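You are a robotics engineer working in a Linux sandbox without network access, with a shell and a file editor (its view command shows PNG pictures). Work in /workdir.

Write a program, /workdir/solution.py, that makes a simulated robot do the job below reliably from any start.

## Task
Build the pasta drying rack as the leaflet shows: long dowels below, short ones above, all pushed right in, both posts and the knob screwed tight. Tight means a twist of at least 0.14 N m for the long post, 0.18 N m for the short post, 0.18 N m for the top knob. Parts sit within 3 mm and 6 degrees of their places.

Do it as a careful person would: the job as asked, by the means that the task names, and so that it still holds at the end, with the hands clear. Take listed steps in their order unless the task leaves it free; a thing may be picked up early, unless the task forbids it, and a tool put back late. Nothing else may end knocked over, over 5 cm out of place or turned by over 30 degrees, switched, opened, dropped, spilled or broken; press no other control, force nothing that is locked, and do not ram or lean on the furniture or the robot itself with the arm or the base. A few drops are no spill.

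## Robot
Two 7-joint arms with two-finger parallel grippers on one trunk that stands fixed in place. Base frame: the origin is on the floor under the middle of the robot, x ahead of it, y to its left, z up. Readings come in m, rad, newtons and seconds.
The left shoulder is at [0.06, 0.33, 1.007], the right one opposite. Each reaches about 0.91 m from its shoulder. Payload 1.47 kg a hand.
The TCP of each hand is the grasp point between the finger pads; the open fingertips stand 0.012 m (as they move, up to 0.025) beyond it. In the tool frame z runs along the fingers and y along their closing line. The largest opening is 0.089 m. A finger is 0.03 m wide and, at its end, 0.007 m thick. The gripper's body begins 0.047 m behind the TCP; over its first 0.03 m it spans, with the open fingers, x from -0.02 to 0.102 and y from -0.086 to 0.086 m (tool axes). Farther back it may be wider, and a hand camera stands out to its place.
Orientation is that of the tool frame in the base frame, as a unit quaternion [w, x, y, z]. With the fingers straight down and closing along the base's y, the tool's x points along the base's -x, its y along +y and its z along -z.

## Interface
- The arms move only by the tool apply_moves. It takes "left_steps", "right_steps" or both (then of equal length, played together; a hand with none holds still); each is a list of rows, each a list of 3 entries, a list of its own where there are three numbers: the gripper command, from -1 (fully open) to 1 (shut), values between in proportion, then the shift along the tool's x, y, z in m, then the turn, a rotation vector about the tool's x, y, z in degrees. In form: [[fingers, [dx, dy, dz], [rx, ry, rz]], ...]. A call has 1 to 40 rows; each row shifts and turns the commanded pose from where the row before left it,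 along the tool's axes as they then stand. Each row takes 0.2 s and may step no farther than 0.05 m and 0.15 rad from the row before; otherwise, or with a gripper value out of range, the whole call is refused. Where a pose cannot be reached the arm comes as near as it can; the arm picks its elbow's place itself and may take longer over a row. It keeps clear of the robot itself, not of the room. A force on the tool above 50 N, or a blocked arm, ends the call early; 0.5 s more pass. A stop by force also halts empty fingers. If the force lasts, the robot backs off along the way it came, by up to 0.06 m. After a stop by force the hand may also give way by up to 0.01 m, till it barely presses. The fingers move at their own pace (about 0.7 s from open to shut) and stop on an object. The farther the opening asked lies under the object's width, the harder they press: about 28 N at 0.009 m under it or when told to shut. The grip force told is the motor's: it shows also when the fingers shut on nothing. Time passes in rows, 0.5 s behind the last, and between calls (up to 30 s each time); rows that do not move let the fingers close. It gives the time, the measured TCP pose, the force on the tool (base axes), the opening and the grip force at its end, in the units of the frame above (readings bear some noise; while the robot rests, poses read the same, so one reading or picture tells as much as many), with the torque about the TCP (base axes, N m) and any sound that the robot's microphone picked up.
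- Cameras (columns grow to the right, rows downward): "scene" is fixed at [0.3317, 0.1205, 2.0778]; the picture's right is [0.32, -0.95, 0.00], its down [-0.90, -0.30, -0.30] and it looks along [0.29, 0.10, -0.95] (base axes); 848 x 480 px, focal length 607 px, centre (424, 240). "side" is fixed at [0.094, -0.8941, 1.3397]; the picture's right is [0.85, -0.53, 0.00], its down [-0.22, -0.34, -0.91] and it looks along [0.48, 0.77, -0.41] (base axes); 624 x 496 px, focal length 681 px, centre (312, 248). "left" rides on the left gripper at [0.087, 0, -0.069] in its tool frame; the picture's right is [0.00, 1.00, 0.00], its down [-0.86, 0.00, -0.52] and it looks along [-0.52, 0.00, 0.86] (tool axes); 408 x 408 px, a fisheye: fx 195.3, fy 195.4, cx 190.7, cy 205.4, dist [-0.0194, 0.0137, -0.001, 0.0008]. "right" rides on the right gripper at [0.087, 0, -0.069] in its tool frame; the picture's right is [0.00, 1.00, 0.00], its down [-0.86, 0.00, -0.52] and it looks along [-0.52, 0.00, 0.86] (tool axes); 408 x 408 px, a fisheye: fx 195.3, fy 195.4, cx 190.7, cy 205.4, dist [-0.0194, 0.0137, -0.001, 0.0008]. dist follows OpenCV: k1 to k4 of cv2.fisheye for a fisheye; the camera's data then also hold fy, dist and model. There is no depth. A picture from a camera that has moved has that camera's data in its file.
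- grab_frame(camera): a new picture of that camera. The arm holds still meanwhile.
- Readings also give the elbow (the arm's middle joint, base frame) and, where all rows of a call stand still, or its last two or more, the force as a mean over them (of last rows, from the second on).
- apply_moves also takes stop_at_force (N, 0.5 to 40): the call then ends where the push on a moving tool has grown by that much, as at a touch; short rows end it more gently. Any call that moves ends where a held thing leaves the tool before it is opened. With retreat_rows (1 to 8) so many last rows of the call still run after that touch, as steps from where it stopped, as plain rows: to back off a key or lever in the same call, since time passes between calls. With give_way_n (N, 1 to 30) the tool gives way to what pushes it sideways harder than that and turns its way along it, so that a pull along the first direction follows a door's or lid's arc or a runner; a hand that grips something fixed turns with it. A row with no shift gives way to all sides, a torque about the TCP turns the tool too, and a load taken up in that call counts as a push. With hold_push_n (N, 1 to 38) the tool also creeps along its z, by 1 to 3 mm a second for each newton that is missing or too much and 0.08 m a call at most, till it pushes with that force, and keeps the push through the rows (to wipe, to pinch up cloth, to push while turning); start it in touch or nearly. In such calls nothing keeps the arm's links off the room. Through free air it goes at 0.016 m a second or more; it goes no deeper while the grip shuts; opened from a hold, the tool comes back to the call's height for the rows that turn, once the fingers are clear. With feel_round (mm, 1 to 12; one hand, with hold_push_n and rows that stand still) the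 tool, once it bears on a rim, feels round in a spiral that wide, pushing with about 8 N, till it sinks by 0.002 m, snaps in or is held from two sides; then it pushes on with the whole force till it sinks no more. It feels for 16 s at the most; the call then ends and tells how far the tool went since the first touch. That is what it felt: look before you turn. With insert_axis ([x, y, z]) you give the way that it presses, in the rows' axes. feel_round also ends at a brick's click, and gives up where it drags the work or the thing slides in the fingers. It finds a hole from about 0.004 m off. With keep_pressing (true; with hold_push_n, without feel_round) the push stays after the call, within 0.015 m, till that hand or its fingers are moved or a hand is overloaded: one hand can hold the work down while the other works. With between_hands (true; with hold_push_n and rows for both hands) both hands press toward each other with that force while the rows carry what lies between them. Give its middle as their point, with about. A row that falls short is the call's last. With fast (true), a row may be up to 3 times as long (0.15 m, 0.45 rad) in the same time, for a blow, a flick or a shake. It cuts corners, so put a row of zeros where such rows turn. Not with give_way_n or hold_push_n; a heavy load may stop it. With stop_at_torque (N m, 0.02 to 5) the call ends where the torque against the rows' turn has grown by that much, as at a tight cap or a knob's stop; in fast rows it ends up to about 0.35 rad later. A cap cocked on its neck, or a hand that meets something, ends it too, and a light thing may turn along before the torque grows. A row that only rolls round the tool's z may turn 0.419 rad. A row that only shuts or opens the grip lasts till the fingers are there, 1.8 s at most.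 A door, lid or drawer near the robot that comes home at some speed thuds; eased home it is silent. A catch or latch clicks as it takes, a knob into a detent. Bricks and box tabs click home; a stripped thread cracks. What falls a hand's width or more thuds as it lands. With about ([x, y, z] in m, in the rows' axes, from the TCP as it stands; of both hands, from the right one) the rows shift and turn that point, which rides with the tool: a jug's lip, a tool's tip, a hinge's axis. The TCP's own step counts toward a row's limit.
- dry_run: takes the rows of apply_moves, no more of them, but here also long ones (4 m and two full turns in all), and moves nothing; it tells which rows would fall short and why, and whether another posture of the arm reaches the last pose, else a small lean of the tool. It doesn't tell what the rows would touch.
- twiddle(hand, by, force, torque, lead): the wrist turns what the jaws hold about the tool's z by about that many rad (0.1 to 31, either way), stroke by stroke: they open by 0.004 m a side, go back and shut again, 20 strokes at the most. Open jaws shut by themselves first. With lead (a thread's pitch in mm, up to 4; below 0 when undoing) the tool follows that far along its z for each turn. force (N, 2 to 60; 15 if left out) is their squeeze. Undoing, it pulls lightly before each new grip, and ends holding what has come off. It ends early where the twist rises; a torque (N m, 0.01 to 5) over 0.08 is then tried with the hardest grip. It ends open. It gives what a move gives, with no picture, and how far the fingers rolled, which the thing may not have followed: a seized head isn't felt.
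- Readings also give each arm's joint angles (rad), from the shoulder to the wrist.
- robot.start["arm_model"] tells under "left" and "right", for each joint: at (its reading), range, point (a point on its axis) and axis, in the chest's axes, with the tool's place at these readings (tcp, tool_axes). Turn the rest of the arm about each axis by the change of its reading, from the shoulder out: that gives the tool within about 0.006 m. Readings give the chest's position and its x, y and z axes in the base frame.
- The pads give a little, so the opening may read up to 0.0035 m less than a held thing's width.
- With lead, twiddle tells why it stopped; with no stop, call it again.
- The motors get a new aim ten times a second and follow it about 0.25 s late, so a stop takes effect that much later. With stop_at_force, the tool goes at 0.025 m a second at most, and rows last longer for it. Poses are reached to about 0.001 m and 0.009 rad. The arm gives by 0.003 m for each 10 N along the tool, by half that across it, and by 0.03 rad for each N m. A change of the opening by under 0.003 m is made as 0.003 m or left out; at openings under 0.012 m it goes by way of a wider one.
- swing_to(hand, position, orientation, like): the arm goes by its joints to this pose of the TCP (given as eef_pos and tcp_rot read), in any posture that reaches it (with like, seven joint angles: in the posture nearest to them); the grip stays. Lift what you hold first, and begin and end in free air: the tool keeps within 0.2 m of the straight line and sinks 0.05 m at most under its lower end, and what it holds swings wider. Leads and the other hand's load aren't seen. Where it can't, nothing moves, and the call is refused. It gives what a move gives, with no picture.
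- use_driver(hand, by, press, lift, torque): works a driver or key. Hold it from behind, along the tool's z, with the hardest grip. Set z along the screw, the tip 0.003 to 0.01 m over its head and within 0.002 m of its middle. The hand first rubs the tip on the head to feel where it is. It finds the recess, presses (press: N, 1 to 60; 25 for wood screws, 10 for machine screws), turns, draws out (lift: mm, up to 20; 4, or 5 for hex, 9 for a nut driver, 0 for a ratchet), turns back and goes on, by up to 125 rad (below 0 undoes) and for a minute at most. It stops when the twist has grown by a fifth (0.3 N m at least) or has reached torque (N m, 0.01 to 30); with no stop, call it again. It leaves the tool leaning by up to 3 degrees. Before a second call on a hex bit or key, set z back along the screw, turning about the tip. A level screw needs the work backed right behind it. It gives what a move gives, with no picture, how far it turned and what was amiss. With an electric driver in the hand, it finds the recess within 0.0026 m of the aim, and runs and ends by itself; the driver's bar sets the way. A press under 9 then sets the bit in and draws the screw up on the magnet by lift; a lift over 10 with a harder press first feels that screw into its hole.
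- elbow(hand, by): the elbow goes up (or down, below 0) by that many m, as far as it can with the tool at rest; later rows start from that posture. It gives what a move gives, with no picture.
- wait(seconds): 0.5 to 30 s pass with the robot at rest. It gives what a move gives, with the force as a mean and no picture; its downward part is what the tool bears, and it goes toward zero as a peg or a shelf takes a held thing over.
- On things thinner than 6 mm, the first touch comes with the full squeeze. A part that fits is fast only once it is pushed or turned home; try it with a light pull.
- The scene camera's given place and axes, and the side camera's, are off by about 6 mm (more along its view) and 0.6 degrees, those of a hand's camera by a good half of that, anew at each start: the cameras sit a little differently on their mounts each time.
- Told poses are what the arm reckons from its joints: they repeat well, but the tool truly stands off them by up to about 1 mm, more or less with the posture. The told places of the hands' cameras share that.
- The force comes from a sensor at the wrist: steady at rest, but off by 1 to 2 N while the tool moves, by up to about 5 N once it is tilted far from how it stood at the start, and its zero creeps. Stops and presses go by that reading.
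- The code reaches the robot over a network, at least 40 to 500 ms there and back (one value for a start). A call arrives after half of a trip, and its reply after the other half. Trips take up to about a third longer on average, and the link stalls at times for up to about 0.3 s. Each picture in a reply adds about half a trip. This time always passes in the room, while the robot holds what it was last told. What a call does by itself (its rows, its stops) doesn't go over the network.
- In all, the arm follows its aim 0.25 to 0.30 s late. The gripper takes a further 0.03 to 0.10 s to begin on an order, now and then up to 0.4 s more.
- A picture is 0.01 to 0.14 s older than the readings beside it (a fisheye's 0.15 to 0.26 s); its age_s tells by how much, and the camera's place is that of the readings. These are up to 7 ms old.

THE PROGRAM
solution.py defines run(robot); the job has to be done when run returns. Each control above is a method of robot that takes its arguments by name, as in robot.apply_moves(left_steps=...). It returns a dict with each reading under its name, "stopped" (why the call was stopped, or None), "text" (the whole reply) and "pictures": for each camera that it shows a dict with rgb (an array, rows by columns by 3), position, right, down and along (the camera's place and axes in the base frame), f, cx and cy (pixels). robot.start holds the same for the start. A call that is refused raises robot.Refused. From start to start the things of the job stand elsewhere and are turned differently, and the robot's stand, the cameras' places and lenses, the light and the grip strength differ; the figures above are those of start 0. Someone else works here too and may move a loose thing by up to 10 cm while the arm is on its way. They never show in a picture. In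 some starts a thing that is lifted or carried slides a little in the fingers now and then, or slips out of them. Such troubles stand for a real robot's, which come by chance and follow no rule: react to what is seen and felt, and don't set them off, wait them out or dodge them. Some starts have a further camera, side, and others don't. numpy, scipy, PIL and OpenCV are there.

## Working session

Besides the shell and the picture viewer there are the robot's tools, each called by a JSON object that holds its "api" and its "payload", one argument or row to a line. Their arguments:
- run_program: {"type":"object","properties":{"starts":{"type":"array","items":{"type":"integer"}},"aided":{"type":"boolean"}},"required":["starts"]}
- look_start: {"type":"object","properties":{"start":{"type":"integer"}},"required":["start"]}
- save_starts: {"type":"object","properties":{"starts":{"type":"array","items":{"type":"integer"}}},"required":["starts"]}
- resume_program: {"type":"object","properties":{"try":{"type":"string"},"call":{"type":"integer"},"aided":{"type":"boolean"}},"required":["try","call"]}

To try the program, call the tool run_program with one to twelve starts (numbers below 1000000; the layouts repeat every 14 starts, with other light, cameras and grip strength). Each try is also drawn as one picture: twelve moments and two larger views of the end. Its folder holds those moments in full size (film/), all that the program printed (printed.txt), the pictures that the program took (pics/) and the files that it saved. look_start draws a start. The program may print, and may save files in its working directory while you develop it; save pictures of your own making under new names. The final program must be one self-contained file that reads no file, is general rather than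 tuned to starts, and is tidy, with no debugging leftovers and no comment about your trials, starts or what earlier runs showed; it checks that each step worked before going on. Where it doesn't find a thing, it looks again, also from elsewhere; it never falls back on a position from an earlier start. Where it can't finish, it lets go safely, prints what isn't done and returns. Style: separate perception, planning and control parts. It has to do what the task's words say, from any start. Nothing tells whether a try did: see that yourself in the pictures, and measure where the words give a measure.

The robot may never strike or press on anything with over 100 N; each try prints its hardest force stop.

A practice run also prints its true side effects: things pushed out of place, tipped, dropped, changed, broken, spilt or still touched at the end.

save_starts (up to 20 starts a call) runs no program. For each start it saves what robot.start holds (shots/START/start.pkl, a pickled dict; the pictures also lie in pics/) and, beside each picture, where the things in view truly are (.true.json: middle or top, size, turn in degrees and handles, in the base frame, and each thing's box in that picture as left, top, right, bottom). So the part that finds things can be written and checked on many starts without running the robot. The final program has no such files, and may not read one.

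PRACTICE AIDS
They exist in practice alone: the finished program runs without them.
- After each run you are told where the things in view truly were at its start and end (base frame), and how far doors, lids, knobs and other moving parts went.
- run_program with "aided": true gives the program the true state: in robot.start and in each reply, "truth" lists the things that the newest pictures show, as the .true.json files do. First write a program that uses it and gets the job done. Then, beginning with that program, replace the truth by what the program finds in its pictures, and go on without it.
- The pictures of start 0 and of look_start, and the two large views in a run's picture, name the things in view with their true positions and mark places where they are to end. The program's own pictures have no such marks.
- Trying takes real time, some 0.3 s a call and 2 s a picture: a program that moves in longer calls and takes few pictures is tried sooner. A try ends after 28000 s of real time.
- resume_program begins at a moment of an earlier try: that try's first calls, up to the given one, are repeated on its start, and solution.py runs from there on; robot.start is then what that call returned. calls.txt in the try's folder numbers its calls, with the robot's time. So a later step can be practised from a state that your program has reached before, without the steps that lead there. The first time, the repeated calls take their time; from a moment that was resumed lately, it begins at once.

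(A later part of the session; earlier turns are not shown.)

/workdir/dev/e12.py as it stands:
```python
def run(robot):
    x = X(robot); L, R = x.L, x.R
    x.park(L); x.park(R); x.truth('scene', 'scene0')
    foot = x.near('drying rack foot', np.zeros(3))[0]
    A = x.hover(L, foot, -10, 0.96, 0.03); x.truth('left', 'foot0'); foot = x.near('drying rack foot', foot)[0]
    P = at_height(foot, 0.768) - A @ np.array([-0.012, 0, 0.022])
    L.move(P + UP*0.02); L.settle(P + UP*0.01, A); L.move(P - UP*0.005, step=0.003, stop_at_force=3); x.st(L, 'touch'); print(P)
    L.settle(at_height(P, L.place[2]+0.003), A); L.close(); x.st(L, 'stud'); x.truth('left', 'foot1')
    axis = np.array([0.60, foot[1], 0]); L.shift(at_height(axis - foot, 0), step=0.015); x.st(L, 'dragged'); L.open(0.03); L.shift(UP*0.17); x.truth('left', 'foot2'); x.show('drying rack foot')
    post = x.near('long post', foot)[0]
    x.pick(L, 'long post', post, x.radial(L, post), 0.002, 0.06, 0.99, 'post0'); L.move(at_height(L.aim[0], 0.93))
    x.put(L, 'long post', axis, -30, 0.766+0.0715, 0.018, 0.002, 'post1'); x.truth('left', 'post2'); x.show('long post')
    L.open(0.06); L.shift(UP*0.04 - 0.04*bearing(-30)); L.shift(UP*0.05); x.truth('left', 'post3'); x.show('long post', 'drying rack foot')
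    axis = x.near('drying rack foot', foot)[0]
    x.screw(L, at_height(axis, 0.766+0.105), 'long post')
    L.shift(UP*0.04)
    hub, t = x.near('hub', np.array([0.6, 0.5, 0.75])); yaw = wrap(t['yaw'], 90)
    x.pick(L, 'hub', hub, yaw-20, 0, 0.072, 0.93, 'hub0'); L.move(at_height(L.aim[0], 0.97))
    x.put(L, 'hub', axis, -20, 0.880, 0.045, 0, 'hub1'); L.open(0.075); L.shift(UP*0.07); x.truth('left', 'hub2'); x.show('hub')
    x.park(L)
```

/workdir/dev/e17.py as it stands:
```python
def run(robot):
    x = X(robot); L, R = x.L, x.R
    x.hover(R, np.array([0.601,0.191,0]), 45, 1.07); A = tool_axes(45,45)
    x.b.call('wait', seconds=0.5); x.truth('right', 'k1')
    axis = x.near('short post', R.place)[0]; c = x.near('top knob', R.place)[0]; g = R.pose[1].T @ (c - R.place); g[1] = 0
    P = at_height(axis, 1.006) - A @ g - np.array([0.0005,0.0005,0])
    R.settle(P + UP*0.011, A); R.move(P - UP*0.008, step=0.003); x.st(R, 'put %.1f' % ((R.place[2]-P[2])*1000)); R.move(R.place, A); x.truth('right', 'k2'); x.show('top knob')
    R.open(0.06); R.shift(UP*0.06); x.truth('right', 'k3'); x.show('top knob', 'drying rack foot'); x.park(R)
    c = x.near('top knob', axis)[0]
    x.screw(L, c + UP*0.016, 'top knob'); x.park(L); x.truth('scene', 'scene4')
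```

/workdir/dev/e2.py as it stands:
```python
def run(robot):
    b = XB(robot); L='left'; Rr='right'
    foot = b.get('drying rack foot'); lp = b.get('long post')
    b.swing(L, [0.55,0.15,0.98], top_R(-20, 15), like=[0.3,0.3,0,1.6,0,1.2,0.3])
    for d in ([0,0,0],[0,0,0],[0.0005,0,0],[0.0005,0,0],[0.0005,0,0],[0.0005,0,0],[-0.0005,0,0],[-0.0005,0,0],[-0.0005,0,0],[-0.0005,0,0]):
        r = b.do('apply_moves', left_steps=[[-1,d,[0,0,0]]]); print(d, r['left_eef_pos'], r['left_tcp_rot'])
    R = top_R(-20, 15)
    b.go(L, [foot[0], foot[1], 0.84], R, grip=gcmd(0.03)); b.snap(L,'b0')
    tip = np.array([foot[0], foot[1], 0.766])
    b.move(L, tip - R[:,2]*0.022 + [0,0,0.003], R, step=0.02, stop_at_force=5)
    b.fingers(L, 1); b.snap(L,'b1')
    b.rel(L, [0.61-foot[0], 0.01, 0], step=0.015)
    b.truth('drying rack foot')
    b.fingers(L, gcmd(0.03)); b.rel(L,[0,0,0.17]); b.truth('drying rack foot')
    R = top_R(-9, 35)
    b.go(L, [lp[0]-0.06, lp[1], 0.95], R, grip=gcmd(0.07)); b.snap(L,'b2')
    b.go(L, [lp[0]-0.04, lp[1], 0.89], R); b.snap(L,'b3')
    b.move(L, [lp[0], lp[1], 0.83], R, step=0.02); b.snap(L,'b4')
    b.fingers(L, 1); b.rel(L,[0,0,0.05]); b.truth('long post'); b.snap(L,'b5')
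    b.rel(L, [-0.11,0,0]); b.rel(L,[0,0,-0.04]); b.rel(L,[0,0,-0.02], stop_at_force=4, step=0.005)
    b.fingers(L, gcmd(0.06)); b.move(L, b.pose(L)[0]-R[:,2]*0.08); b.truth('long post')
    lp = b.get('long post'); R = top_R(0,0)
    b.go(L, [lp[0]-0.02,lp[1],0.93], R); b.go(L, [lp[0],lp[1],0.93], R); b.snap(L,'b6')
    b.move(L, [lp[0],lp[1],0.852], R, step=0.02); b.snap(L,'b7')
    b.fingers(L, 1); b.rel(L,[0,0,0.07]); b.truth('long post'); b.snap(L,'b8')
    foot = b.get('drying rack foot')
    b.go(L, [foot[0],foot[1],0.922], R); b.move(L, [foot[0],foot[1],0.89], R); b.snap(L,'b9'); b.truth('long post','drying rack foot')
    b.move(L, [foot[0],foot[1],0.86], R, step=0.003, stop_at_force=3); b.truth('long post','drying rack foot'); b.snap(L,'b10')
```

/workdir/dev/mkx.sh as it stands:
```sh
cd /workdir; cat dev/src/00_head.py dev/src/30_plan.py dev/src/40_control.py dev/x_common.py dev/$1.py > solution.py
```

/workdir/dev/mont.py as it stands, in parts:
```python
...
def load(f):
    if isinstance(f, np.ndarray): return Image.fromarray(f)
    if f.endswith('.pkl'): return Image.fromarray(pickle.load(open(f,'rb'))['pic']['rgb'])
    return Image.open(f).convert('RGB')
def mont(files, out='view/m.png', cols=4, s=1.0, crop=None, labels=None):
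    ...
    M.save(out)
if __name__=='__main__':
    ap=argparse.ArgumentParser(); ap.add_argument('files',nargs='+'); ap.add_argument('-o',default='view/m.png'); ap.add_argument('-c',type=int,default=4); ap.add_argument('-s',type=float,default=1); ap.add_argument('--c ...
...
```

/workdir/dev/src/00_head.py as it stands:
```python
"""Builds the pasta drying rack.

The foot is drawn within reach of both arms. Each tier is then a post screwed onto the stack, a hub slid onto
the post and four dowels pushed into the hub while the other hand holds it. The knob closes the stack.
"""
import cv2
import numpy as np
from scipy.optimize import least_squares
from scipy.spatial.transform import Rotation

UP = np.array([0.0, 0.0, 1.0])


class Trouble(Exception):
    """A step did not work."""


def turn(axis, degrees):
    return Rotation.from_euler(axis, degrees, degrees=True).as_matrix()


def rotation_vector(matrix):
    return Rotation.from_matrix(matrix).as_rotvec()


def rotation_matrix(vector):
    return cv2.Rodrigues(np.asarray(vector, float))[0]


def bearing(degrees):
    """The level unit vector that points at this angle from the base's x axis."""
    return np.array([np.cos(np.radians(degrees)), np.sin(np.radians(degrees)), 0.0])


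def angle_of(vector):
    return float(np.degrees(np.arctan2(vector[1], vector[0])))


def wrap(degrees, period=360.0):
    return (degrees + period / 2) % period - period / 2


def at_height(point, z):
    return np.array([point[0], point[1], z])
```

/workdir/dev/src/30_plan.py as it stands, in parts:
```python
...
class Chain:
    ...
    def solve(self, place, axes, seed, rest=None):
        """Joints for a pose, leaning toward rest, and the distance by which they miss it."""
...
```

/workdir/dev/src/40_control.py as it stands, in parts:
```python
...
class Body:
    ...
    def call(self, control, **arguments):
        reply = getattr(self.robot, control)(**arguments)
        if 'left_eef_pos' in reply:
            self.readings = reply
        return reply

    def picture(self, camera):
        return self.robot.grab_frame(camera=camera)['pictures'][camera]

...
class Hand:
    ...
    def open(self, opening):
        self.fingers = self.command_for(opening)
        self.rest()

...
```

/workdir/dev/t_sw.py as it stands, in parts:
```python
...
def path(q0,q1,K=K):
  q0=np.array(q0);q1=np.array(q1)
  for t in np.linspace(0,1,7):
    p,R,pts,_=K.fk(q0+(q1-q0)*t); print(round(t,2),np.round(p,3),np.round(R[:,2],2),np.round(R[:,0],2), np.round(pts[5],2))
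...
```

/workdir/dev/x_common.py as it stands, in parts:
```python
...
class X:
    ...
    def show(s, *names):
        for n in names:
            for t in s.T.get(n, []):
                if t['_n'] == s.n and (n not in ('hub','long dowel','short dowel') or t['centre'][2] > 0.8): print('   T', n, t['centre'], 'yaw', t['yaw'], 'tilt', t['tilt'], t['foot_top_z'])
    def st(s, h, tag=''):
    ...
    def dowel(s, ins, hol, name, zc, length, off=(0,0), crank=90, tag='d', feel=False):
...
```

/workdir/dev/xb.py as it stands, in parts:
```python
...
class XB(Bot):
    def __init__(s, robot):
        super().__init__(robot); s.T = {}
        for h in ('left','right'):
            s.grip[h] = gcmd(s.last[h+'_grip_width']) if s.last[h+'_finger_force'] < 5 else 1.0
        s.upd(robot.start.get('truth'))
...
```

View /workdir/view/m.png

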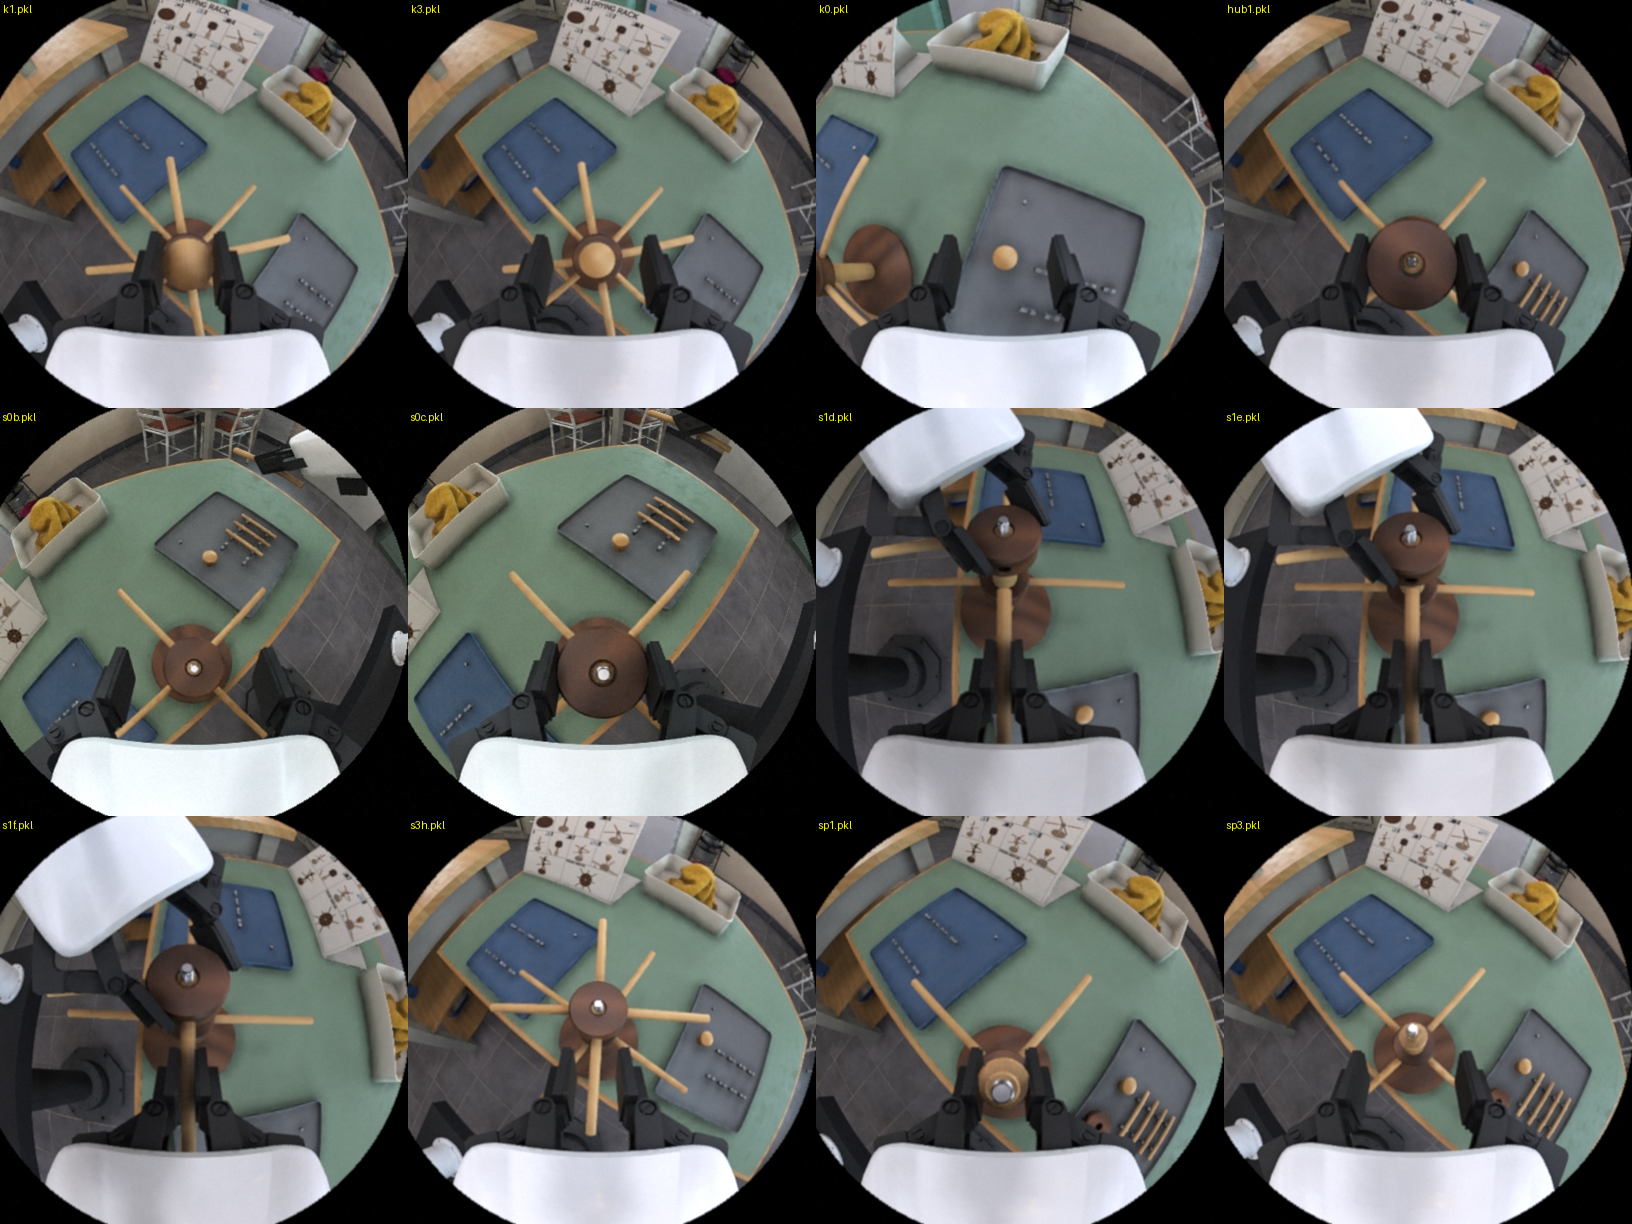

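```bash
cd /workdir
python - <<'E'
import sys; sys.path.insert(0,'dev')
from mont import *
L=lambda f: np.array(load(f))
a=L('runs/016_start0/foot1.pkl'); b=L('runs/016_start0/hub0.pkl'); c=L('runs/020_start0/s1e.pkl'); d=L('runs/016_start0/post2.pkl'); e=L('runs/020_start0/s0c.pkl'); f=L('runs/018_start0/d0e.pkl')
mont([a[50:190,268:408], b[140:280,240:380], c[80:220,120:260], d[200:340,120:260], e[195:335,125:265], f[80:220,120:260]], cols=3, s=3.4)
E
```

```text
(no output)
```

View /workdir/view/m.png

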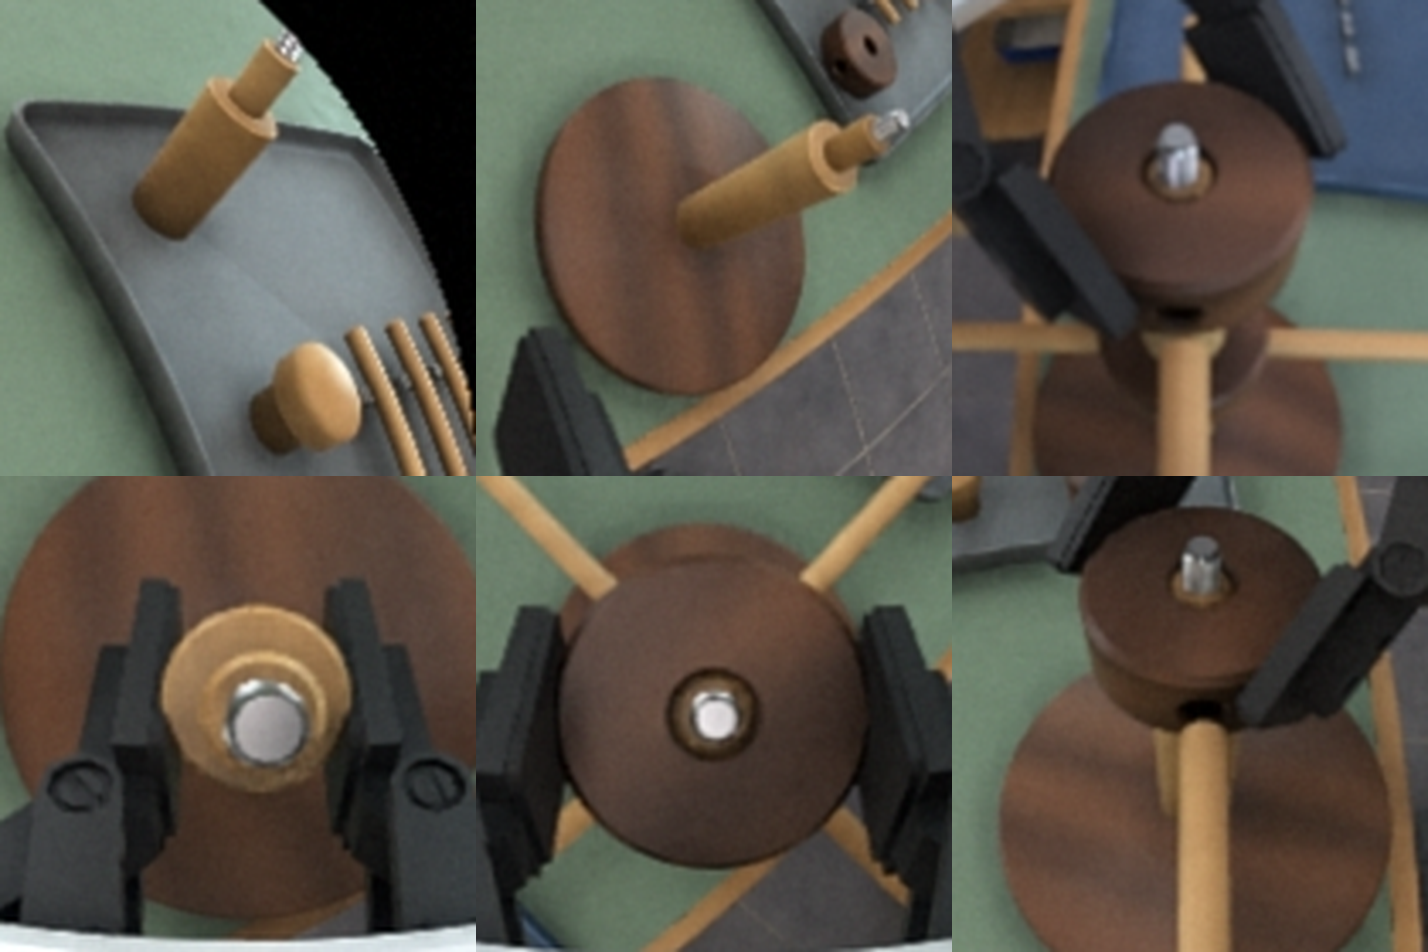

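```bash
cd /workdir; cat > dev/t_col.py <<'E'
import pickle,json,glob,numpy as np,cv2
np.set_printoptions(precision=2,suppress=True,linewidth=200)
def proj(p,X):
    A=np.array([p['right'],p['down'],p['along']]); c=(X-p['position'])@A.T
    if 'dist' in p and p.get('model')=='fisheye':
        r=np.hypot(c[:,0],c[:,1]); t=np.arctan2(r,c[:,2]); k=p['dist']; d=t*(1+k[0]*t**2+k[1]*t**4+k[2]*t**6+k[3]*t**8)
        return np.c_[p['f']*d*c[:,0]/r+p['cx'],p['fy']*d*c[:,1]/r+p['cy']]
    return np.c_[p['f']*c[:,0]/c[:,2]+p['cx'],p['f']*c[:,1]/c[:,2]+p['cy']]
def f(c): c=np.array(c,float)+1; return '%3d %5.2f %5.2f'%(c[1],np.log(c[0]/c[1]),np.log(c[1]/c[2]))
print('      table          foot           dowel(top30%)   grey tray      | white L        white R')
for s in range(14):
    st=pickle.load(open(f'shots/{s}/start.pkl','rb')); p=st['pictures']['scene']; im=p['rgb']
    T=json.load(open(glob.glob(f'shots/{s}/pics/*scene*.true.json')[0])); T=T if isinstance(T,list) else T['things']
    foot=np.array([t for t in T if 'foot' in t['name']][0]['centre'])
    def samp(X): u=np.round(proj(p,X)).astype(int); u=np.clip(u,0,[847,479]); return im[u[:,1],u[:,0]].astype(float)
    rng=np.random.default_rng(0)
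    tab=np.median(samp(foot+[0.17,0,-0.017]+rng.uniform(-.04,.04,(200,3))*[1,1,0]),0); ft=np.median(samp(foot+rng.uniform(-.04,.04,(200,3))*[1,1,0]),0)
    D=np.mean([t['centre'] for t in T if t['name']=='short dowel'],0); c=samp(D+rng.uniform(-.05,.05,(1500,3))*[1,1.4,0]); k=c[:,0]-c[:,2]
    dw=np.median(c[k>np.percentile(k,88)],0); tr=np.median(c[k<np.percentile(k,50)],0)
    w=[np.median(st['pictures'][h]['rgb'][360:390,120:260].reshape(-1,3),0) for h in('left','right')]
    print('%2d'%s,f(tab),'|',f(ft),'|',f(dw),'|',f(tr),'|',f(w[0]),'|',f(w[1]), [ (round(st['pictures'][h]['f']),round(st['pictures'][h]['cx']),round(st['pictures'][h]['cy'])) for h in ('left','right')], np.round(p['position'],2), round(p['f']), 'dist' in p)
E
python dev/t_col.py
```

```text
      table          foot           dowel(top30%)   grey tray      | white L        white R
 0 181 -0.16  0.16 | 106  0.29  0.20 | 202  0.16  0.33 | 106 -0.01  0.01 | 189  0.01  0.04 | 177  0.01 -0.03 [(195, 191, 205), (195, 191, 205)] [0.33 0.12 2.08] 607 False
 1 188 -0.11  0.20 | 105  0.33  0.28 | 203  0.18  0.38 | 118  0.03  0.05 | 208  0.03  0.05 | 168  0.10  0.11 [(195, 191, 205), (195, 191, 205)] [0.3  0.12 2.06] 632 False
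 2 174 -0.15  0.16 | 102  0.29  0.23 | 192  0.17  0.34 |  94 -0.01  0.02 | 191  0.03  0.06 | 179  0.03  0.07 [(195, 191, 205), (195, 191, 205)] [0.46 0.5  1.87] 577 False
 3 189 -0.05  0.19 | 112  0.36  0.26 | 205  0.21  0.34 | 110  0.09  0.05 | 175  0.06  0.05 | 204  0.06  0.07 [(195, 191, 205), (195, 191, 205)] [0.44 0.18 1.92] 614 False
 4 214 -0.12  0.12 | 126  0.29  0.21 | 210  0.16  0.31 | 124  0.00 -0.01 | 165  0.06  0.08 | 178  0.06  0.06 [(195, 191, 205), (195, 191, 205)] [0.42 0.53 1.91] 659 False
 5 152 -0.15  0.09 |  83  0.32  0.11 | 164  0.21  0.28 |  86 -0.02 -0.08 | 168 -0.03 -0.05 | 151  0.01 -0.03 [(195, 191, 205), (195, 191, 205)] [0.31 0.41 1.88] 656 False
 6 168 -0.07  0.18 |  96  0.38  0.24 | 178  0.27  0.38 |  84  0.07  0.01 | 162  0.09  0.06 | 163  0.04  0.05 [(195, 191, 205), (195, 191, 205)] [0.4  0.36 1.88] 637 False
 7 173 -0.08  0.25 |  95  0.39  0.32 | 187  0.24  0.44 |  91  0.05  0.10 | 157  0.10  0.14 | 160 -0.01  0.06 [(195, 191, 205), (195, 191, 205)] [0.37 0.38 1.86] 658 False
 8 166 -0.10  0.21 |  94  0.35  0.24 | 179  0.24  0.41 |  92  0.03  0.07 | 181  0.09  0.07 | 203  0.07  0.11 [(195, 191, 205), (195, 191, 205)] [0.4  0.23 1.91] 659 False
 9 166 -0.17  0.16 |  93  0.28  0.20 | 176  0.19  0.37 |  94 -0.03  0.00 | 175  0.01  0.06 | 162  0.02  0.05 [(195, 191, 205), (195, 191, 205)] [0.35 0.33 1.97] 659 False
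10 165 -0.06  0.24 |  94  0.41  0.29 | 188  0.25  0.39 |  99  0.11  0.08 | 156  0.09  0.13 | 139  0.10  0.10 [(195, 191, 205), (195, 191, 205)] [ 0.34 -0.4   1.95] 507 False
11 159 -0.15  0.14 |  88  0.32  0.20 | 181  0.21  0.35 |  93  0.00 -0.01 | 135  0.05  0.01 | 168  0.07  0.02 [(195, 191, 205), (195, 191, 205)] [0.39 0.1  1.9 ] 659 False
12 179 -0.12  0.17 |  93  0.37  0.24 | 189  0.24  0.35 |  98  0.03  0.01 | 180  0.06  0.05 | 183  0.06  0.07 [(195, 191, 205), (195, 191, 205)] [0.18 0.49 2.19] 659 False
13 156 -0.13  0.17 |  91  0.31  0.21 | 174  0.23  0.38 |  86  0.00  0.01 | 189  0.08  0.08 | 181  0.05  0.08 [(195, 191, 205), (195, 191, 205)] [0.37 0.13 1.89] 659 False
```

```bash
cd /workdir/dev/src; cat > 10_parts.py <<'E'
# ---------------------------------------------------------------- the parts (m)

class Kind:
    """A turned part. Its profile lists (height, radius) round the convex piece by which it is seen."""

    def __init__(self, name, wood, profile, in_tray, grip, width, lying=False):
        self.name, self.wood, self.lying = name, wood, lying
        self.profile = np.array(profile, float)
        self.in_tray = in_tray      # its origin over the table, as it is laid out
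        self.grip = grip            # where the pads take it, over its origin
        self.width = width          # between the pads
        self.radius = self.profile[:, 1].max()
        self.length = np.ptp(self.profile[:, 0])
        self.middle = (self.profile[0, 0] + self.profile[-1, 0]) / 2


def rod(low, high, radius, bevel):
    return [(low, 0), (low, radius - bevel), (low + bevel, radius),
            (high - bevel, radius), (high, radius - bevel), (high, 0)]


FOOT = Kind('foot', 'dark', [(0, 0), (0, 0.084), (0.001, 0.085), (0.008, 0.085), (0.011, 0.082),
                             (0.022, 0.02), (0.022, 0)], 0.0, 0.028, 0.008)
HUB = Kind('hub', 'dark', rod(0, 0.026, 0.029, 0.0015), 0.005, 0.013, 0.057)
LONG_POST = Kind('long post', 'light', rod(0, 0.105, 0.014, 0.001), 0.005, 0.0735, 0.028)
SHORT_POST = Kind('short post', 'light', rod(0, 0.062, 0.014, 0.001), 0.005, 0.035, 0.028)
KNOB = Kind('knob', 'light', [(0.016, 0), (0.016, 0.011), (0.021, 0.0158), (0.026, 0.017), (0.031, 0.0152),
                              (0.035, 0.009), (0.036, 0)], 0.005, 0.024, 0.034)
LONG_DOWEL = Kind('long dowel', 'light', rod(-0.0775, 0.0775, 0.005, 0.001), 0.021, 0.0, 0.010, lying=True)
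SHORT_DOWEL = Kind('short dowel', 'light', rod(-0.0575, 0.0575, 0.005, 0.001), 0.021, 0.0, 0.010, lying=True)

TABLE_GUESS = 0.74      # the hand cameras measure the true height
FOOT_HEIGHT = 0.022
TENON_AND_STUD = 0.038  # how far a post stands over its shoulder
STUD = 0.012
HOLE_RADIUS = 0.0053
HOLE_DEPTH = 0.0195


class Thing:
    """A part at a place, with the direction of its axis."""

    def __init__(self, kind, place, axis=UP):
        self.kind, self.place, self.axis = kind, np.array(place, float), np.array(axis, float)
        self.support = 0.0      # the share of its outline that the last pictures bore out

    def copy(self):
        return Thing(self.kind, self.place, self.axis)

    @property
    def centre(self):
        return self.place + self.axis * self.kind.middle

    def outline(self, eye, spacing=0.005):
        """Points on the silhouette as seen from the eye, and the outward directions across it."""
        heights, radii = self.kind.profile.T
        rise, spread = np.diff(heights), np.diff(radii)
        length = np.hypot(rise, spread)
        face_up, face_out = -spread / length, rise / length
        height = (eye - self.place) @ self.axis
        toward = eye - self.place - height * self.axis + 1e-6
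        distance = np.linalg.norm(toward)
        toward /= distance
        aside = np.cross(self.axis, toward)

        count = int(np.clip(2 * np.pi * self.kind.radius / spacing * 2, 16, 64))
        round_ = (np.arange(count) + 0.5) * 2 * np.pi / count
        facing = (face_up * (height - heights[:-1]) - face_out * radii[:-1])[:, None] \
            + (face_out * distance)[:, None] * np.cos(round_) > 0
        face, step = np.nonzero(facing[:-1] != facing[1:])
        h, r, angle = heights[face + 1], radii[face + 1], round_[step]
        up, out = face_up[face] + face_up[face + 1], face_out[face] + face_out[face + 1]
        on_ring = np.ones(len(h), bool)
        for i in np.nonzero((rise > 0.01) & (np.abs(spread) < 1e-6) & (radii[:-1] < distance))[0]:
            along = np.linspace(heights[i], heights[i + 1], int(rise[i] / spacing / 1.5) + 3)[1:-1]
            for side in (-1, 1):
                ones = np.ones(len(along))
                h, r = np.r_[h, along], np.r_[r, ones * radii[i]]
                angle = np.r_[angle, ones * side * np.arccos(radii[i] / distance)]
                up, out, on_ring = np.r_[up, 0 * ones], np.r_[out, ones], np.r_[on_ring, ones < 0]

        radial = np.outer(np.cos(angle), toward) + np.outer(np.sin(angle), aside)
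        points = self.place + np.outer(h, self.axis) + r[:, None] * radial
        tangents = np.where(on_ring[:, None], np.cross(self.axis, radial), self.axis)
        across = unit(np.cross(tangents, points - eye))
        outward = np.outer(up, self.axis) + out[:, None] * radial
        return points, across * np.sign(np.sum(across * outward, axis=1))[:, None]


E
python - <<'E'
s=open('00_head.py').read()
s=s.replace("from scipy.optimize import least_squares\n","")
s=s.replace("def turn(axis","def unit(vectors):\n    return vectors / (np.linalg.norm(vectors, axis=-1, keepdims=True) + 1e-12)\n\n\ndef turn(axis")
open('00_head.py','w').write(s)
E
cat > 20_percep.py <<'E'
# ---------------------------------------------------------------- perception

def ramp(values, low, high):
    return np.clip((values - low) / (high - low), 0, 1).astype(np.float32)


class View:
    """A picture, its camera, and maps of where it shows light and dark wood."""

    def __init__(self, picture, mount, grippers=()):
        """The mount is the camera's shift and turn off its told pose, in its own axes."""
        self.mount = mount
        self.told_place = np.array(picture['position'], float)
        self.told_axes = Rotation.from_matrix(
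            np.array([picture['right'], picture['down'], picture['along']], float).T).as_matrix()
        self.focal = np.array([picture['f'], picture.get('fy', picture['f'])], float)
        self.centre = np.array([picture['cx'], picture['cy']], float)
        self.fisheye = np.array(picture['dist'], float) if picture.get('model') == 'fisheye' else None
        self.rgb = cv2.GaussianBlur(np.asarray(picture['rgb'], np.float32), (0, 0), 0.6)
        self.classify()
        self.clear = np.ones(self.rgb.shape[:2], np.float32)
        if self.fisheye is not None:
            rows, columns = np.indices(self.clear.shape)
            self.clear[np.hypot(columns - self.centre[0], rows - self.centre[1]) > 1.02 * self.focal[0]] = 0
        for gripper in grippers:
            self.hide(*gripper)

    def classify(self):
        red, green, blue = np.log(self.rgb + 6).transpose(2, 0, 1)
        self.green = (green - red > 0.04) & (green - blue > 0.04) & (green > np.log(50))
        cast = np.median((red - blue)[self.green]) if self.green.mean() > 0.03 else 0.0
        warmth = red - blue - cast
        wood = ramp(warmth, 0.15, 0.33) * ramp(red - green - cast / 2, 0.0, 0.1)
        yellowness = (green - blue - cast / 2) / np.maximum(warmth, 0.15)
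        light = ramp(cv2.GaussianBlur(yellowness, (0, 0), 0.7), 0.46, 0.58)
        self.wood = {'light': wood * light, 'dark': wood * (1 - light)}

    def hide(self, place, axes, opening):
        """Blanks the part of the picture in which a gripper stands."""
        half = opening / 2
        boxes = [((-0.04, 0.05), (-0.06, 0.06), (-0.13, -0.047))]
        for side in (-1, 1):
            boxes += [((-0.015, 0.015), (side * half, side * (half + 0.009)), (-0.02, 0.026 - 1.6 * opening ** 2)),
                      ((-0.017, 0.017), (side * (half + 0.004), side * (half + 0.022)), (-0.047, -0.004)),
                      ((-0.017, 0.017), (side * (half + 0.004), side * (half + 0.045)), (-0.06, -0.03))]
        for box in boxes:
            grid = np.meshgrid(*(np.linspace(*span, 4) for span in box))
            points = place + np.stack(grid, -1).reshape(-1, 3) @ axes.T
            points = points[unit(points - self.place) @ self.axes[:, 2] > 0.25]
            if len(points) > 3:
                hull = cv2.convexHull(np.round(self.project(points)).astype(np.int32))
                cv2.fillConvexPoly(self.clear, hull, 0)
                cv2.polylines(self.clear, [hull], True, 0, 3)

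    @property
    def place(self):
        return self.told_place + self.told_axes @ self.mount[:3]

    @property
    def axes(self):
        return self.told_axes @ rotation_matrix(self.mount[3:])

    def bend(self, angle):
        return angle * (1 + sum(k * angle ** (2 * i + 2) for i, k in enumerate(self.fisheye)))

    def project(self, points):
        local = (points - self.place) @ self.axes
        flat, depth = local[..., :2], local[..., 2:]
        if self.fisheye is None:
            return self.centre + self.focal * flat / depth
        off = np.linalg.norm(flat, axis=-1, keepdims=True) + 1e-12
        return self.centre + self.focal * flat / off * self.bend(np.arctan2(off, depth))

    def rays(self, pixels):
        flat = (np.asarray(pixels, float) - self.centre) / self.focal
        off = np.linalg.norm(flat, axis=-1, keepdims=True) + 1e-12
        if self.fisheye is None:
            angle = np.arctan(off)
        else:
            angle = off
            for _ in range(5):
                angle = angle + off - self.bend(angle)
        return np.concatenate([flat / off * np.sin(angle), np.cos(angle)], -1) @ self.axes.T

    def on_level(self, pixels, z):
        rays = self.rays(pixels)
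        return self.place + rays * (z - self.place[2]) / np.minimum(rays[..., 2:], -0.05)

    @staticmethod
    def sample(image, pixels):
        grid = np.asarray(pixels, np.float32)
        flat = grid.reshape(-1, grid.shape[-2], 2)
        values = cv2.remap(image, flat, None, cv2.INTER_LINEAR, borderMode=cv2.BORDER_CONSTANT)
        return values.reshape(grid.shape[:-1] + image.shape[2:])

    def edges(self, thing, reach):
        """Follows a thing's outline. Gives its points that are in clear view, the outward directions,
        how far out (as an angle) the wood's edge lies from each, and whether there is one."""
        points, across = thing.outline(self.place)
        pixels = self.project(points)
        outward = self.project(points + 1e-4 * across) - pixels
        per_pixel = 1e-4 / np.linalg.norm(outward, axis=1) / np.linalg.norm(points - self.place, axis=1)
        steps = np.arange(-reach - 3, reach + 3.1, 0.5)
        lines = pixels[:, None] + steps[:, None] * unit(outward)[:, None]
        clear = self.sample(self.clear, lines)
        colour, wood = self.sample(self.rgb, lines), self.sample(self.wood[thing.kind.wood], lines)
        change = np.linalg.norm(colour[:, 8:-4] - colour[:, 4:-8], axis=2)
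        leaves = np.maximum(wood[:, 1:-11], wood[:, 3:-9]) - np.minimum(wood[:, 9:-3], wood[:, 11:-1])
        score = np.sqrt(change) * leaves * clear[:, 3:-9] * clear[:, 9:-3]
        peak = (change[:, 1:-1] >= change[:, :-2]) & (change[:, 1:-1] > change[:, 2:])
        best = np.argmax(score[:, 1:-1] * peak, axis=1) + 1
        row = np.arange(len(points))
        before, here, after = (change[row, best + i] for i in (-1, 0, 1))
        offset = steps[6 + best] + 0.25 * np.clip((before - after) / np.minimum(before - 2 * here + after, -1e-3), -2, 2)
        found = peak[row, best - 1] & (leaves[row, best] > 0.3) & (score[row, best] > 1.2)
        seen = clear[:, len(steps) // 2 - 3:len(steps) // 2 + 4].min(axis=1) > 0.9
        return points[seen], across[seen], (offset * per_pixel)[seen], found[seen]

    def search(self, kind, z, allowed, lying=False):
        """Things of a kind with their origins at height z that suit the wood in the picture, the best first.
        allowed tells for an array of places which of them count."""
        wood, block = self.wood[kind.wood], 24
        level = z + (0 if lying else kind.middle)
        soft = cv2.GaussianBlur(wood, (0, 0), 0.7)
        filled = cv2.dilate(wood, np.ones((1, 1) if kind.wood == 'light' else (15, 15), np.uint8))
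        pixels = np.argwhere((filled > 0.6) | (self.clear == 0))[:, ::-1]
        pixels = pixels[(pixels.sum(axis=1) % 2 == 0)]
        pixels = pixels[allowed(self.on_level(pixels, level))]
        cells = pixels[:, 0] // block * 1000 + pixels[:, 1] // block
        hits = []
        for cell in np.unique(cells):
            group = pixels[cells == cell]
            middle = group.mean(axis=0)
            centre = self.on_level(middle, level)
            for axis in [bearing(a) for a in range(0, 180, 4)] if lying else [UP]:
                points, across = Thing(kind, centre - axis * kind.middle, axis).outline(self.place, 0.008)
                inner, outer = (group[:, None] + self.project(points + across * gap) - middle for gap in (-0.004, 0.004))
                clear = self.sample(self.clear, inner) * self.sample(self.clear, outer)
                contrast = clear * (self.sample(soft, inner) - self.sample(soft, outer))
                scores = contrast.sum(axis=1) / np.maximum(clear.sum(axis=1), 0.6 * len(points))
                hits.append((scores.max(), group[np.argmax(scores)], axis))
        things = []
        for score, pixel, axis in sorted(hits, key=lambda hit: -hit[0]):
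            thing = Thing(kind, self.on_level(pixel, level) - axis * kind.middle, axis)
            if score > 0.3 and len(things) < 10 and all(separation(thing, other) > kind.radius + 0.005 for other in things):
                things.append(thing)
        return things


def separation(thing, other):
    """How far a thing's centre lies from the nearest point on the other's axis."""
    offset = thing.centre - other.centre
    along = np.clip(offset @ other.axis, -other.kind.length / 2, other.kind.length / 2)
    return np.linalg.norm(offset - along * other.axis)


def fit(things, views, doubts, reach=6, mount=None):
    """Moves the things till their outlines lie on the edges in the views.

    doubts holds for each thing by how much it may be off: along x, y, z (m) and about them (rad).
    If a mount is given, it is corrected too, and the things may rise or sink together.
    """
    shared = 7 * len(things)
    spread = np.concatenate([np.r_[doubt, 0.002] for doubt in doubts]
                            + [[0.004] * 3 + [0.006] * 3 + [0.03] if mount is not None else [1e-7] * 7])
    moved = np.zeros(shared + 7)
    for reach in (reach, reach, max(reach // 2, 3), 3, 2, 2):
        rows, gaps, owners, seen = [], [], [], np.zeros(len(things))
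        for view in views:
            eye, axes, focal = view.place, view.axes, view.focal[0]
            for i, thing in enumerate(things):
                points, across, offsets, found = view.edges(thing, reach)
                seen[i] += len(points)
                points, across = points[found], across[found]
                distance = np.linalg.norm(points - eye, axis=1, keepdims=True)
                row = np.zeros((len(points), shared + 7))
                row[:, 7 * i:7 * i + 3] = across / distance
                row[:, 7 * i + 3:7 * i + 6] = np.cross(points - thing.centre, across) / distance
                row[:, 7 * i + 6] = 195 / focal
                row[:, shared:shared + 3] = -across @ axes / distance
                row[:, shared + 3:shared + 6] = np.cross(across, (points - eye) / distance) @ axes
                row[:, -1:] = across[:, 2:] / distance
                rows.append(row * focal)
                gaps.append(offsets[found] * focal - 195 * moved[7 * i + 6])
                owners.append(np.full(len(points), i))
        rows, gaps, owners = np.concatenate(rows) * spread, np.concatenate(gaps), np.concatenate(owners)
        step = np.zeros_like(moved)
        for width in (reach / 2, reach / 3, 0.8, 0.6):
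            weights = 1 / (1 + ((gaps - rows @ step) / width) ** 2) ** 2
            step = np.linalg.solve(rows.T @ (rows * weights[:, None]) + np.eye(len(step)),
                                   rows.T @ (weights * gaps) - moved / spread)
        close = np.abs(gaps - rows @ step) < 1.0
        step *= spread
        moved += step
        for i, thing in enumerate(things):
            centre = thing.centre + step[7 * i:7 * i + 3] + UP * step[-1]
            thing.axis = rotation_matrix(step[7 * i + 3:7 * i + 6]) @ thing.axis
            thing.place = centre - thing.axis * thing.kind.middle
            thing.support = close[owners == i].sum() / max(seen[i], 10 * len(views))
        if mount is not None:
            mount += step[shared:-1]
    return moved[-1]


STANDING = (0.02, 0.02, 0.0005, 1e-4, 1e-4, 1e-4)
LYING = (0.02, 0.02, 0.0005, 1e-4, 1e-4, 0.1)


E
cd /workdir; cat > dev/tl.py <<'E'
import pickle,json,glob,time,sys
sys.path.insert(0,'/workdir/dev')
from mont import mont
for f in ('00_head','10_parts','20_percep'): exec(compile(open(f'/workdir/dev/src/{f}.py').read(),f,'exec'))
np.set_printoptions(precision=2,suppress=True,linewidth=200)
KIND={'drying rack foot':FOOT,'hub':HUB,'long post':LONG_POST,'short post':SHORT_POST,'top knob':KNOB,'long dowel':LONG_DOWEL,'short dowel':SHORT_DOWEL}
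def true_things(T):
    out=[]
    for t in T or []:
        k=KIND.get(t['name'])
        if k is None: continue
        c=np.array(t['centre'])
        if k.lying: out.append(Thing(k,c,bearing(t['yaw']+90)))
        else: out.append(Thing(k,at_height(c,t['foot_top_z'][0])))
    return out
def grippers(st):
    out=[]
    for h in ('left','right'):
        w,x,y,z=st[h+'_tcp_rot']; out.append((np.array(st[h+'_eef_pos']),Rotation.from_quat([x,y,z,w]).as_matrix(),st[h+'_grip_width']))
    return out
def loadv(f,mount=None):
    d=pickle.load(open(f,'rb')); p=d['pic']; fish=p.get('model')=='fisheye'
    v=View(p,np.zeros(6) if mount is None else mount,grippers(d['state']) if fish else ()); v.raw=p['rgb']; v.state=d['state']; v.truth=true_things(d['truth']); v.T=d['truth']; return v
def draw(v,things,s=2,crop=None,mask=True):
    im=v.raw.astype(np.float32).copy()
    if mask: im[v.clear==0]=im[v.clear==0]*0.6+[0,0,70]
    im=cv2.resize(im.astype(np.uint8),None,fx=s,fy=s,interpolation=cv2.INTER_CUBIC)
    for t in things:
        p,a,o,f=v.edges(t,2)
        if len(p)==0: continue
        for u,ok in zip((v.project(p)+0.5)*s-0.5,f): cv2.circle(im,(int(round(u[0])),int(round(u[1]))),1,(0,255,0) if ok else (255,0,0),-1)
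    if crop: im=im[int(crop[1]*s):int(crop[3]*s),int(crop[0]*s):int(crop[2]*s)]
    return im
def classes(v): return (np.dstack([v.wood['dark']+v.wood['light'],v.wood['light']+0.3*v.green,0.4*(v.clear==0)])*255).clip(0,255).astype(np.uint8)
E
cat > dev/t1.py <<'E'
exec(open('/workdir/dev/tl.py').read())
V=[loadv(f'runs/{f}.pkl') for f in ('016_start0/hub0','020_start0/s1e','016_start0/post2','018_start0/d0e')]
mont([draw(v,v.truth,1) for v in V]+[classes(v) for v in V],cols=4)
E
python dev/t1.py
```

```text
(no output)
```

View /workdir/view/m.png

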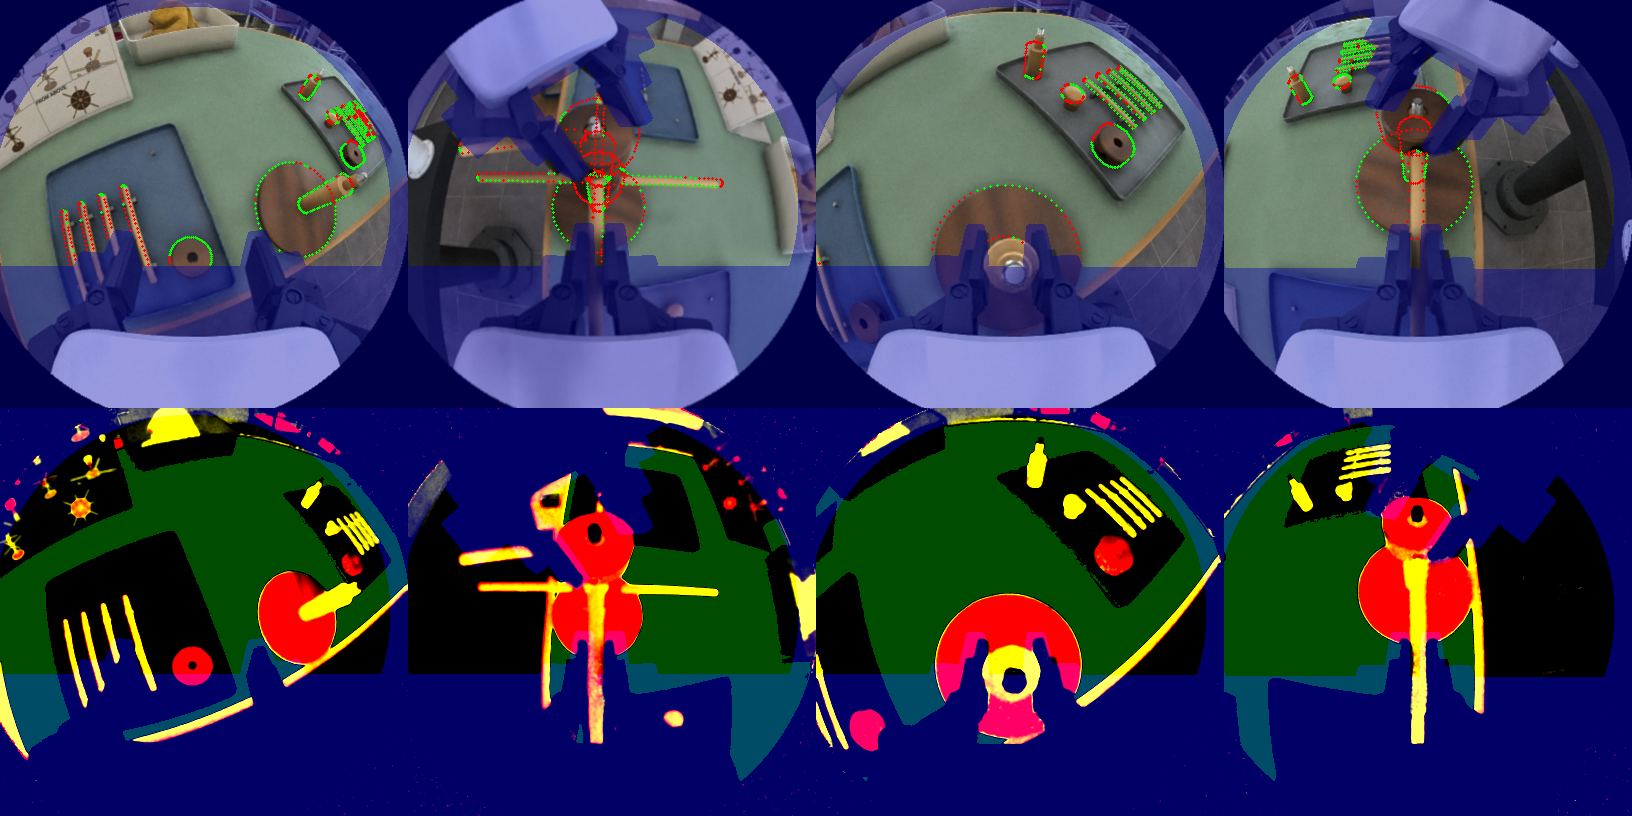

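```bash
cd /workdir; sed -i 's/boxes = \[((-0.04, 0.05), (-0.06, 0.06), (-0.13, -0.047))\]/boxes = [((-0.04, 0.034), (-0.055, 0.055), (-0.13, -0.05))]/' dev/src/20_percep.py
cat > dev/t2.py <<'E'
exec(open('/workdir/dev/tl.py').read())
# mount from truth: every view has its own (nearly fixed) things
def calib(files, kinds=None):
    m=np.zeros(6); V=[loadv(f,m) for f in files]
    for it in range(3):
        H=np.diag(1/np.array([.004]*3+[.006]*3)**2); g=-H@m
        for v in V:
            for t in v.truth:
                if np.linalg.norm(t.centre-v.place)>0.35 or (t.place[2]>0.8 and t.kind.lying): continue
                p,a,o,f=v.edges(t,6 if it==0 else 3); p,a,o=p[f],a[f],o[f]
                if len(p)<8: continue
                d=np.linalg.norm(p-v.place,axis=1,keepdims=True)
                J=np.c_[-a@v.axes/d,np.cross(a,(p-v.place)/d)@v.axes]*195; r=o*195; w=1/(1+(r/(3 if it==0 else 1))**2)
                H+=J.T@(J*w[:,None]); g+=J.T@(w*r)
        m+=np.linalg.solve(H,g)
    return m,V
if __name__=='__main__':
    fs=[f for f in sorted(glob.glob('runs/016_start0/*.pkl')+glob.glob('runs/018_start0/d[01]*.pkl')+glob.glob('runs/019_start0/*.pkl')+glob.glob('runs/020_start0/[shk]*.pkl'))]
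    side={}
    for f in fs:
        d=pickle.load(open(f,'rb'))
        if d['pic'].get('model')!='fisheye': continue
        h=min(('left','right'),key=lambda h:np.linalg.norm(d['pic']['position']-d['state'][h+'_eef_pos'])); side.setdefault(h,[]).append(f)
    M={}
    for h in side:
        m,V=calib(side[h]); M[h]=m; print(h,len(V),m[:3]*1000,np.degrees(m[3:]))
        E={}
        for v,f in zip(V,side[h]):
            for t in v.truth:
                if np.linalg.norm(t.centre-v.place)>0.3 and t.kind is not FOOT: continue
                c=t.copy(); fit([c],[v],[LYING if t.kind.lying else STANDING]); p,a,o,ok=v.edges(c,2)
                if c.support>0.4: E.setdefault(t.kind.name,[]).append(np.r_[(c.place-t.place)*1000,c.support,np.median(o[ok])*195])
        for k,e in E.items(): e=np.array(e); print('  ',k,len(e),'mean',e.mean(0),'sd',e.std(0),'max',np.abs(e[:,:2]).max())
    pickle.dump((M,side),open('dev/mount0.pkl','wb'))
E
time python dev/t2.py
```

```text
left 44 [-1.46 -1.37 -3.01] [-0.11 -0.2  -0.2 ]
   foot 43 mean [ 0.2  -2.    0.06  0.73  0.28] sd [1.   3.38 0.06 0.15 0.3 ] max 12.833569174802717
   hub 25 mean [-0.72 -0.09 -0.08  0.6  -0.27] sd [0.75 0.94 0.06 0.17 0.22] max 2.090553771466497
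   short dowel 13 mean [ 1.66 -1.04 -0.    0.59 -0.05] sd [3.27 3.91 0.01 0.13 0.2 ] max 8.473816471076812
   long post 10 mean [-2.14  0.76 -0.01  0.73 -0.03] sd [2.22 2.51 0.04 0.13 0.25] max 5.376797865588756
   short post 1 mean [-4.05  3.6  -0.06  0.98 -0.35] sd [0. 0. 0. 0. 0.] max 4.0465871485620974
   knob 1 mean [-1.57  2.09  0.04  0.57  0.43] sd [0. 0. 0. 0. 0.] max 2.092165583875121
   long dowel 81 mean [ 0.19 -0.62 -0.    0.68 -0.11] sd [1.41 2.69 0.01 0.14 0.16] max 9.993864944445875
right 43 [ 2.59 -2.67 -4.07] [-0.26  0.04 -0.01]
   foot 40 mean [-0.39  0.96  0.04  0.77  0.3 ] sd [0.79 1.14 0.03 0.16 0.17] max 5.318375357581201
   long dowel 82 mean [ 0.22  0.36 -0.    0.66 -0.15] sd [1.65 3.48 0.   0.15 0.19] max 15.872170672864561
   short post 6 mean [-0.11 -0.57 -0.01  0.71 -0.04] sd [0.57 0.53 0.03 0.18 0.19] max 1.5300839585965509
   hub 20 mean [-0.27 -0.   -0.1   0.75 -0.29] sd [0.41 0.32 0.08 0.11 0.26] max 1.3534050462448155
   short dowel 35 mean [ 0.02 -0.34 -0.01  0.67 -0.13] sd [1.2  1.04 0.01 0.09 0.22] max 3.943784582633975
   knob 5 mean [ 0.95 -0.67  0.04  0.84  0.32] sd [1.28 0.64 0.03 0.18 0.35] max 3.2397244026870498
   long post 1 mean [0.99 5.04 0.   0.43 0.05] sd [0. 0. 0. 0. 0.] max 5.044700367673655
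real	0m5.159s
user	0m4.679s
sys	0m0.567s
```

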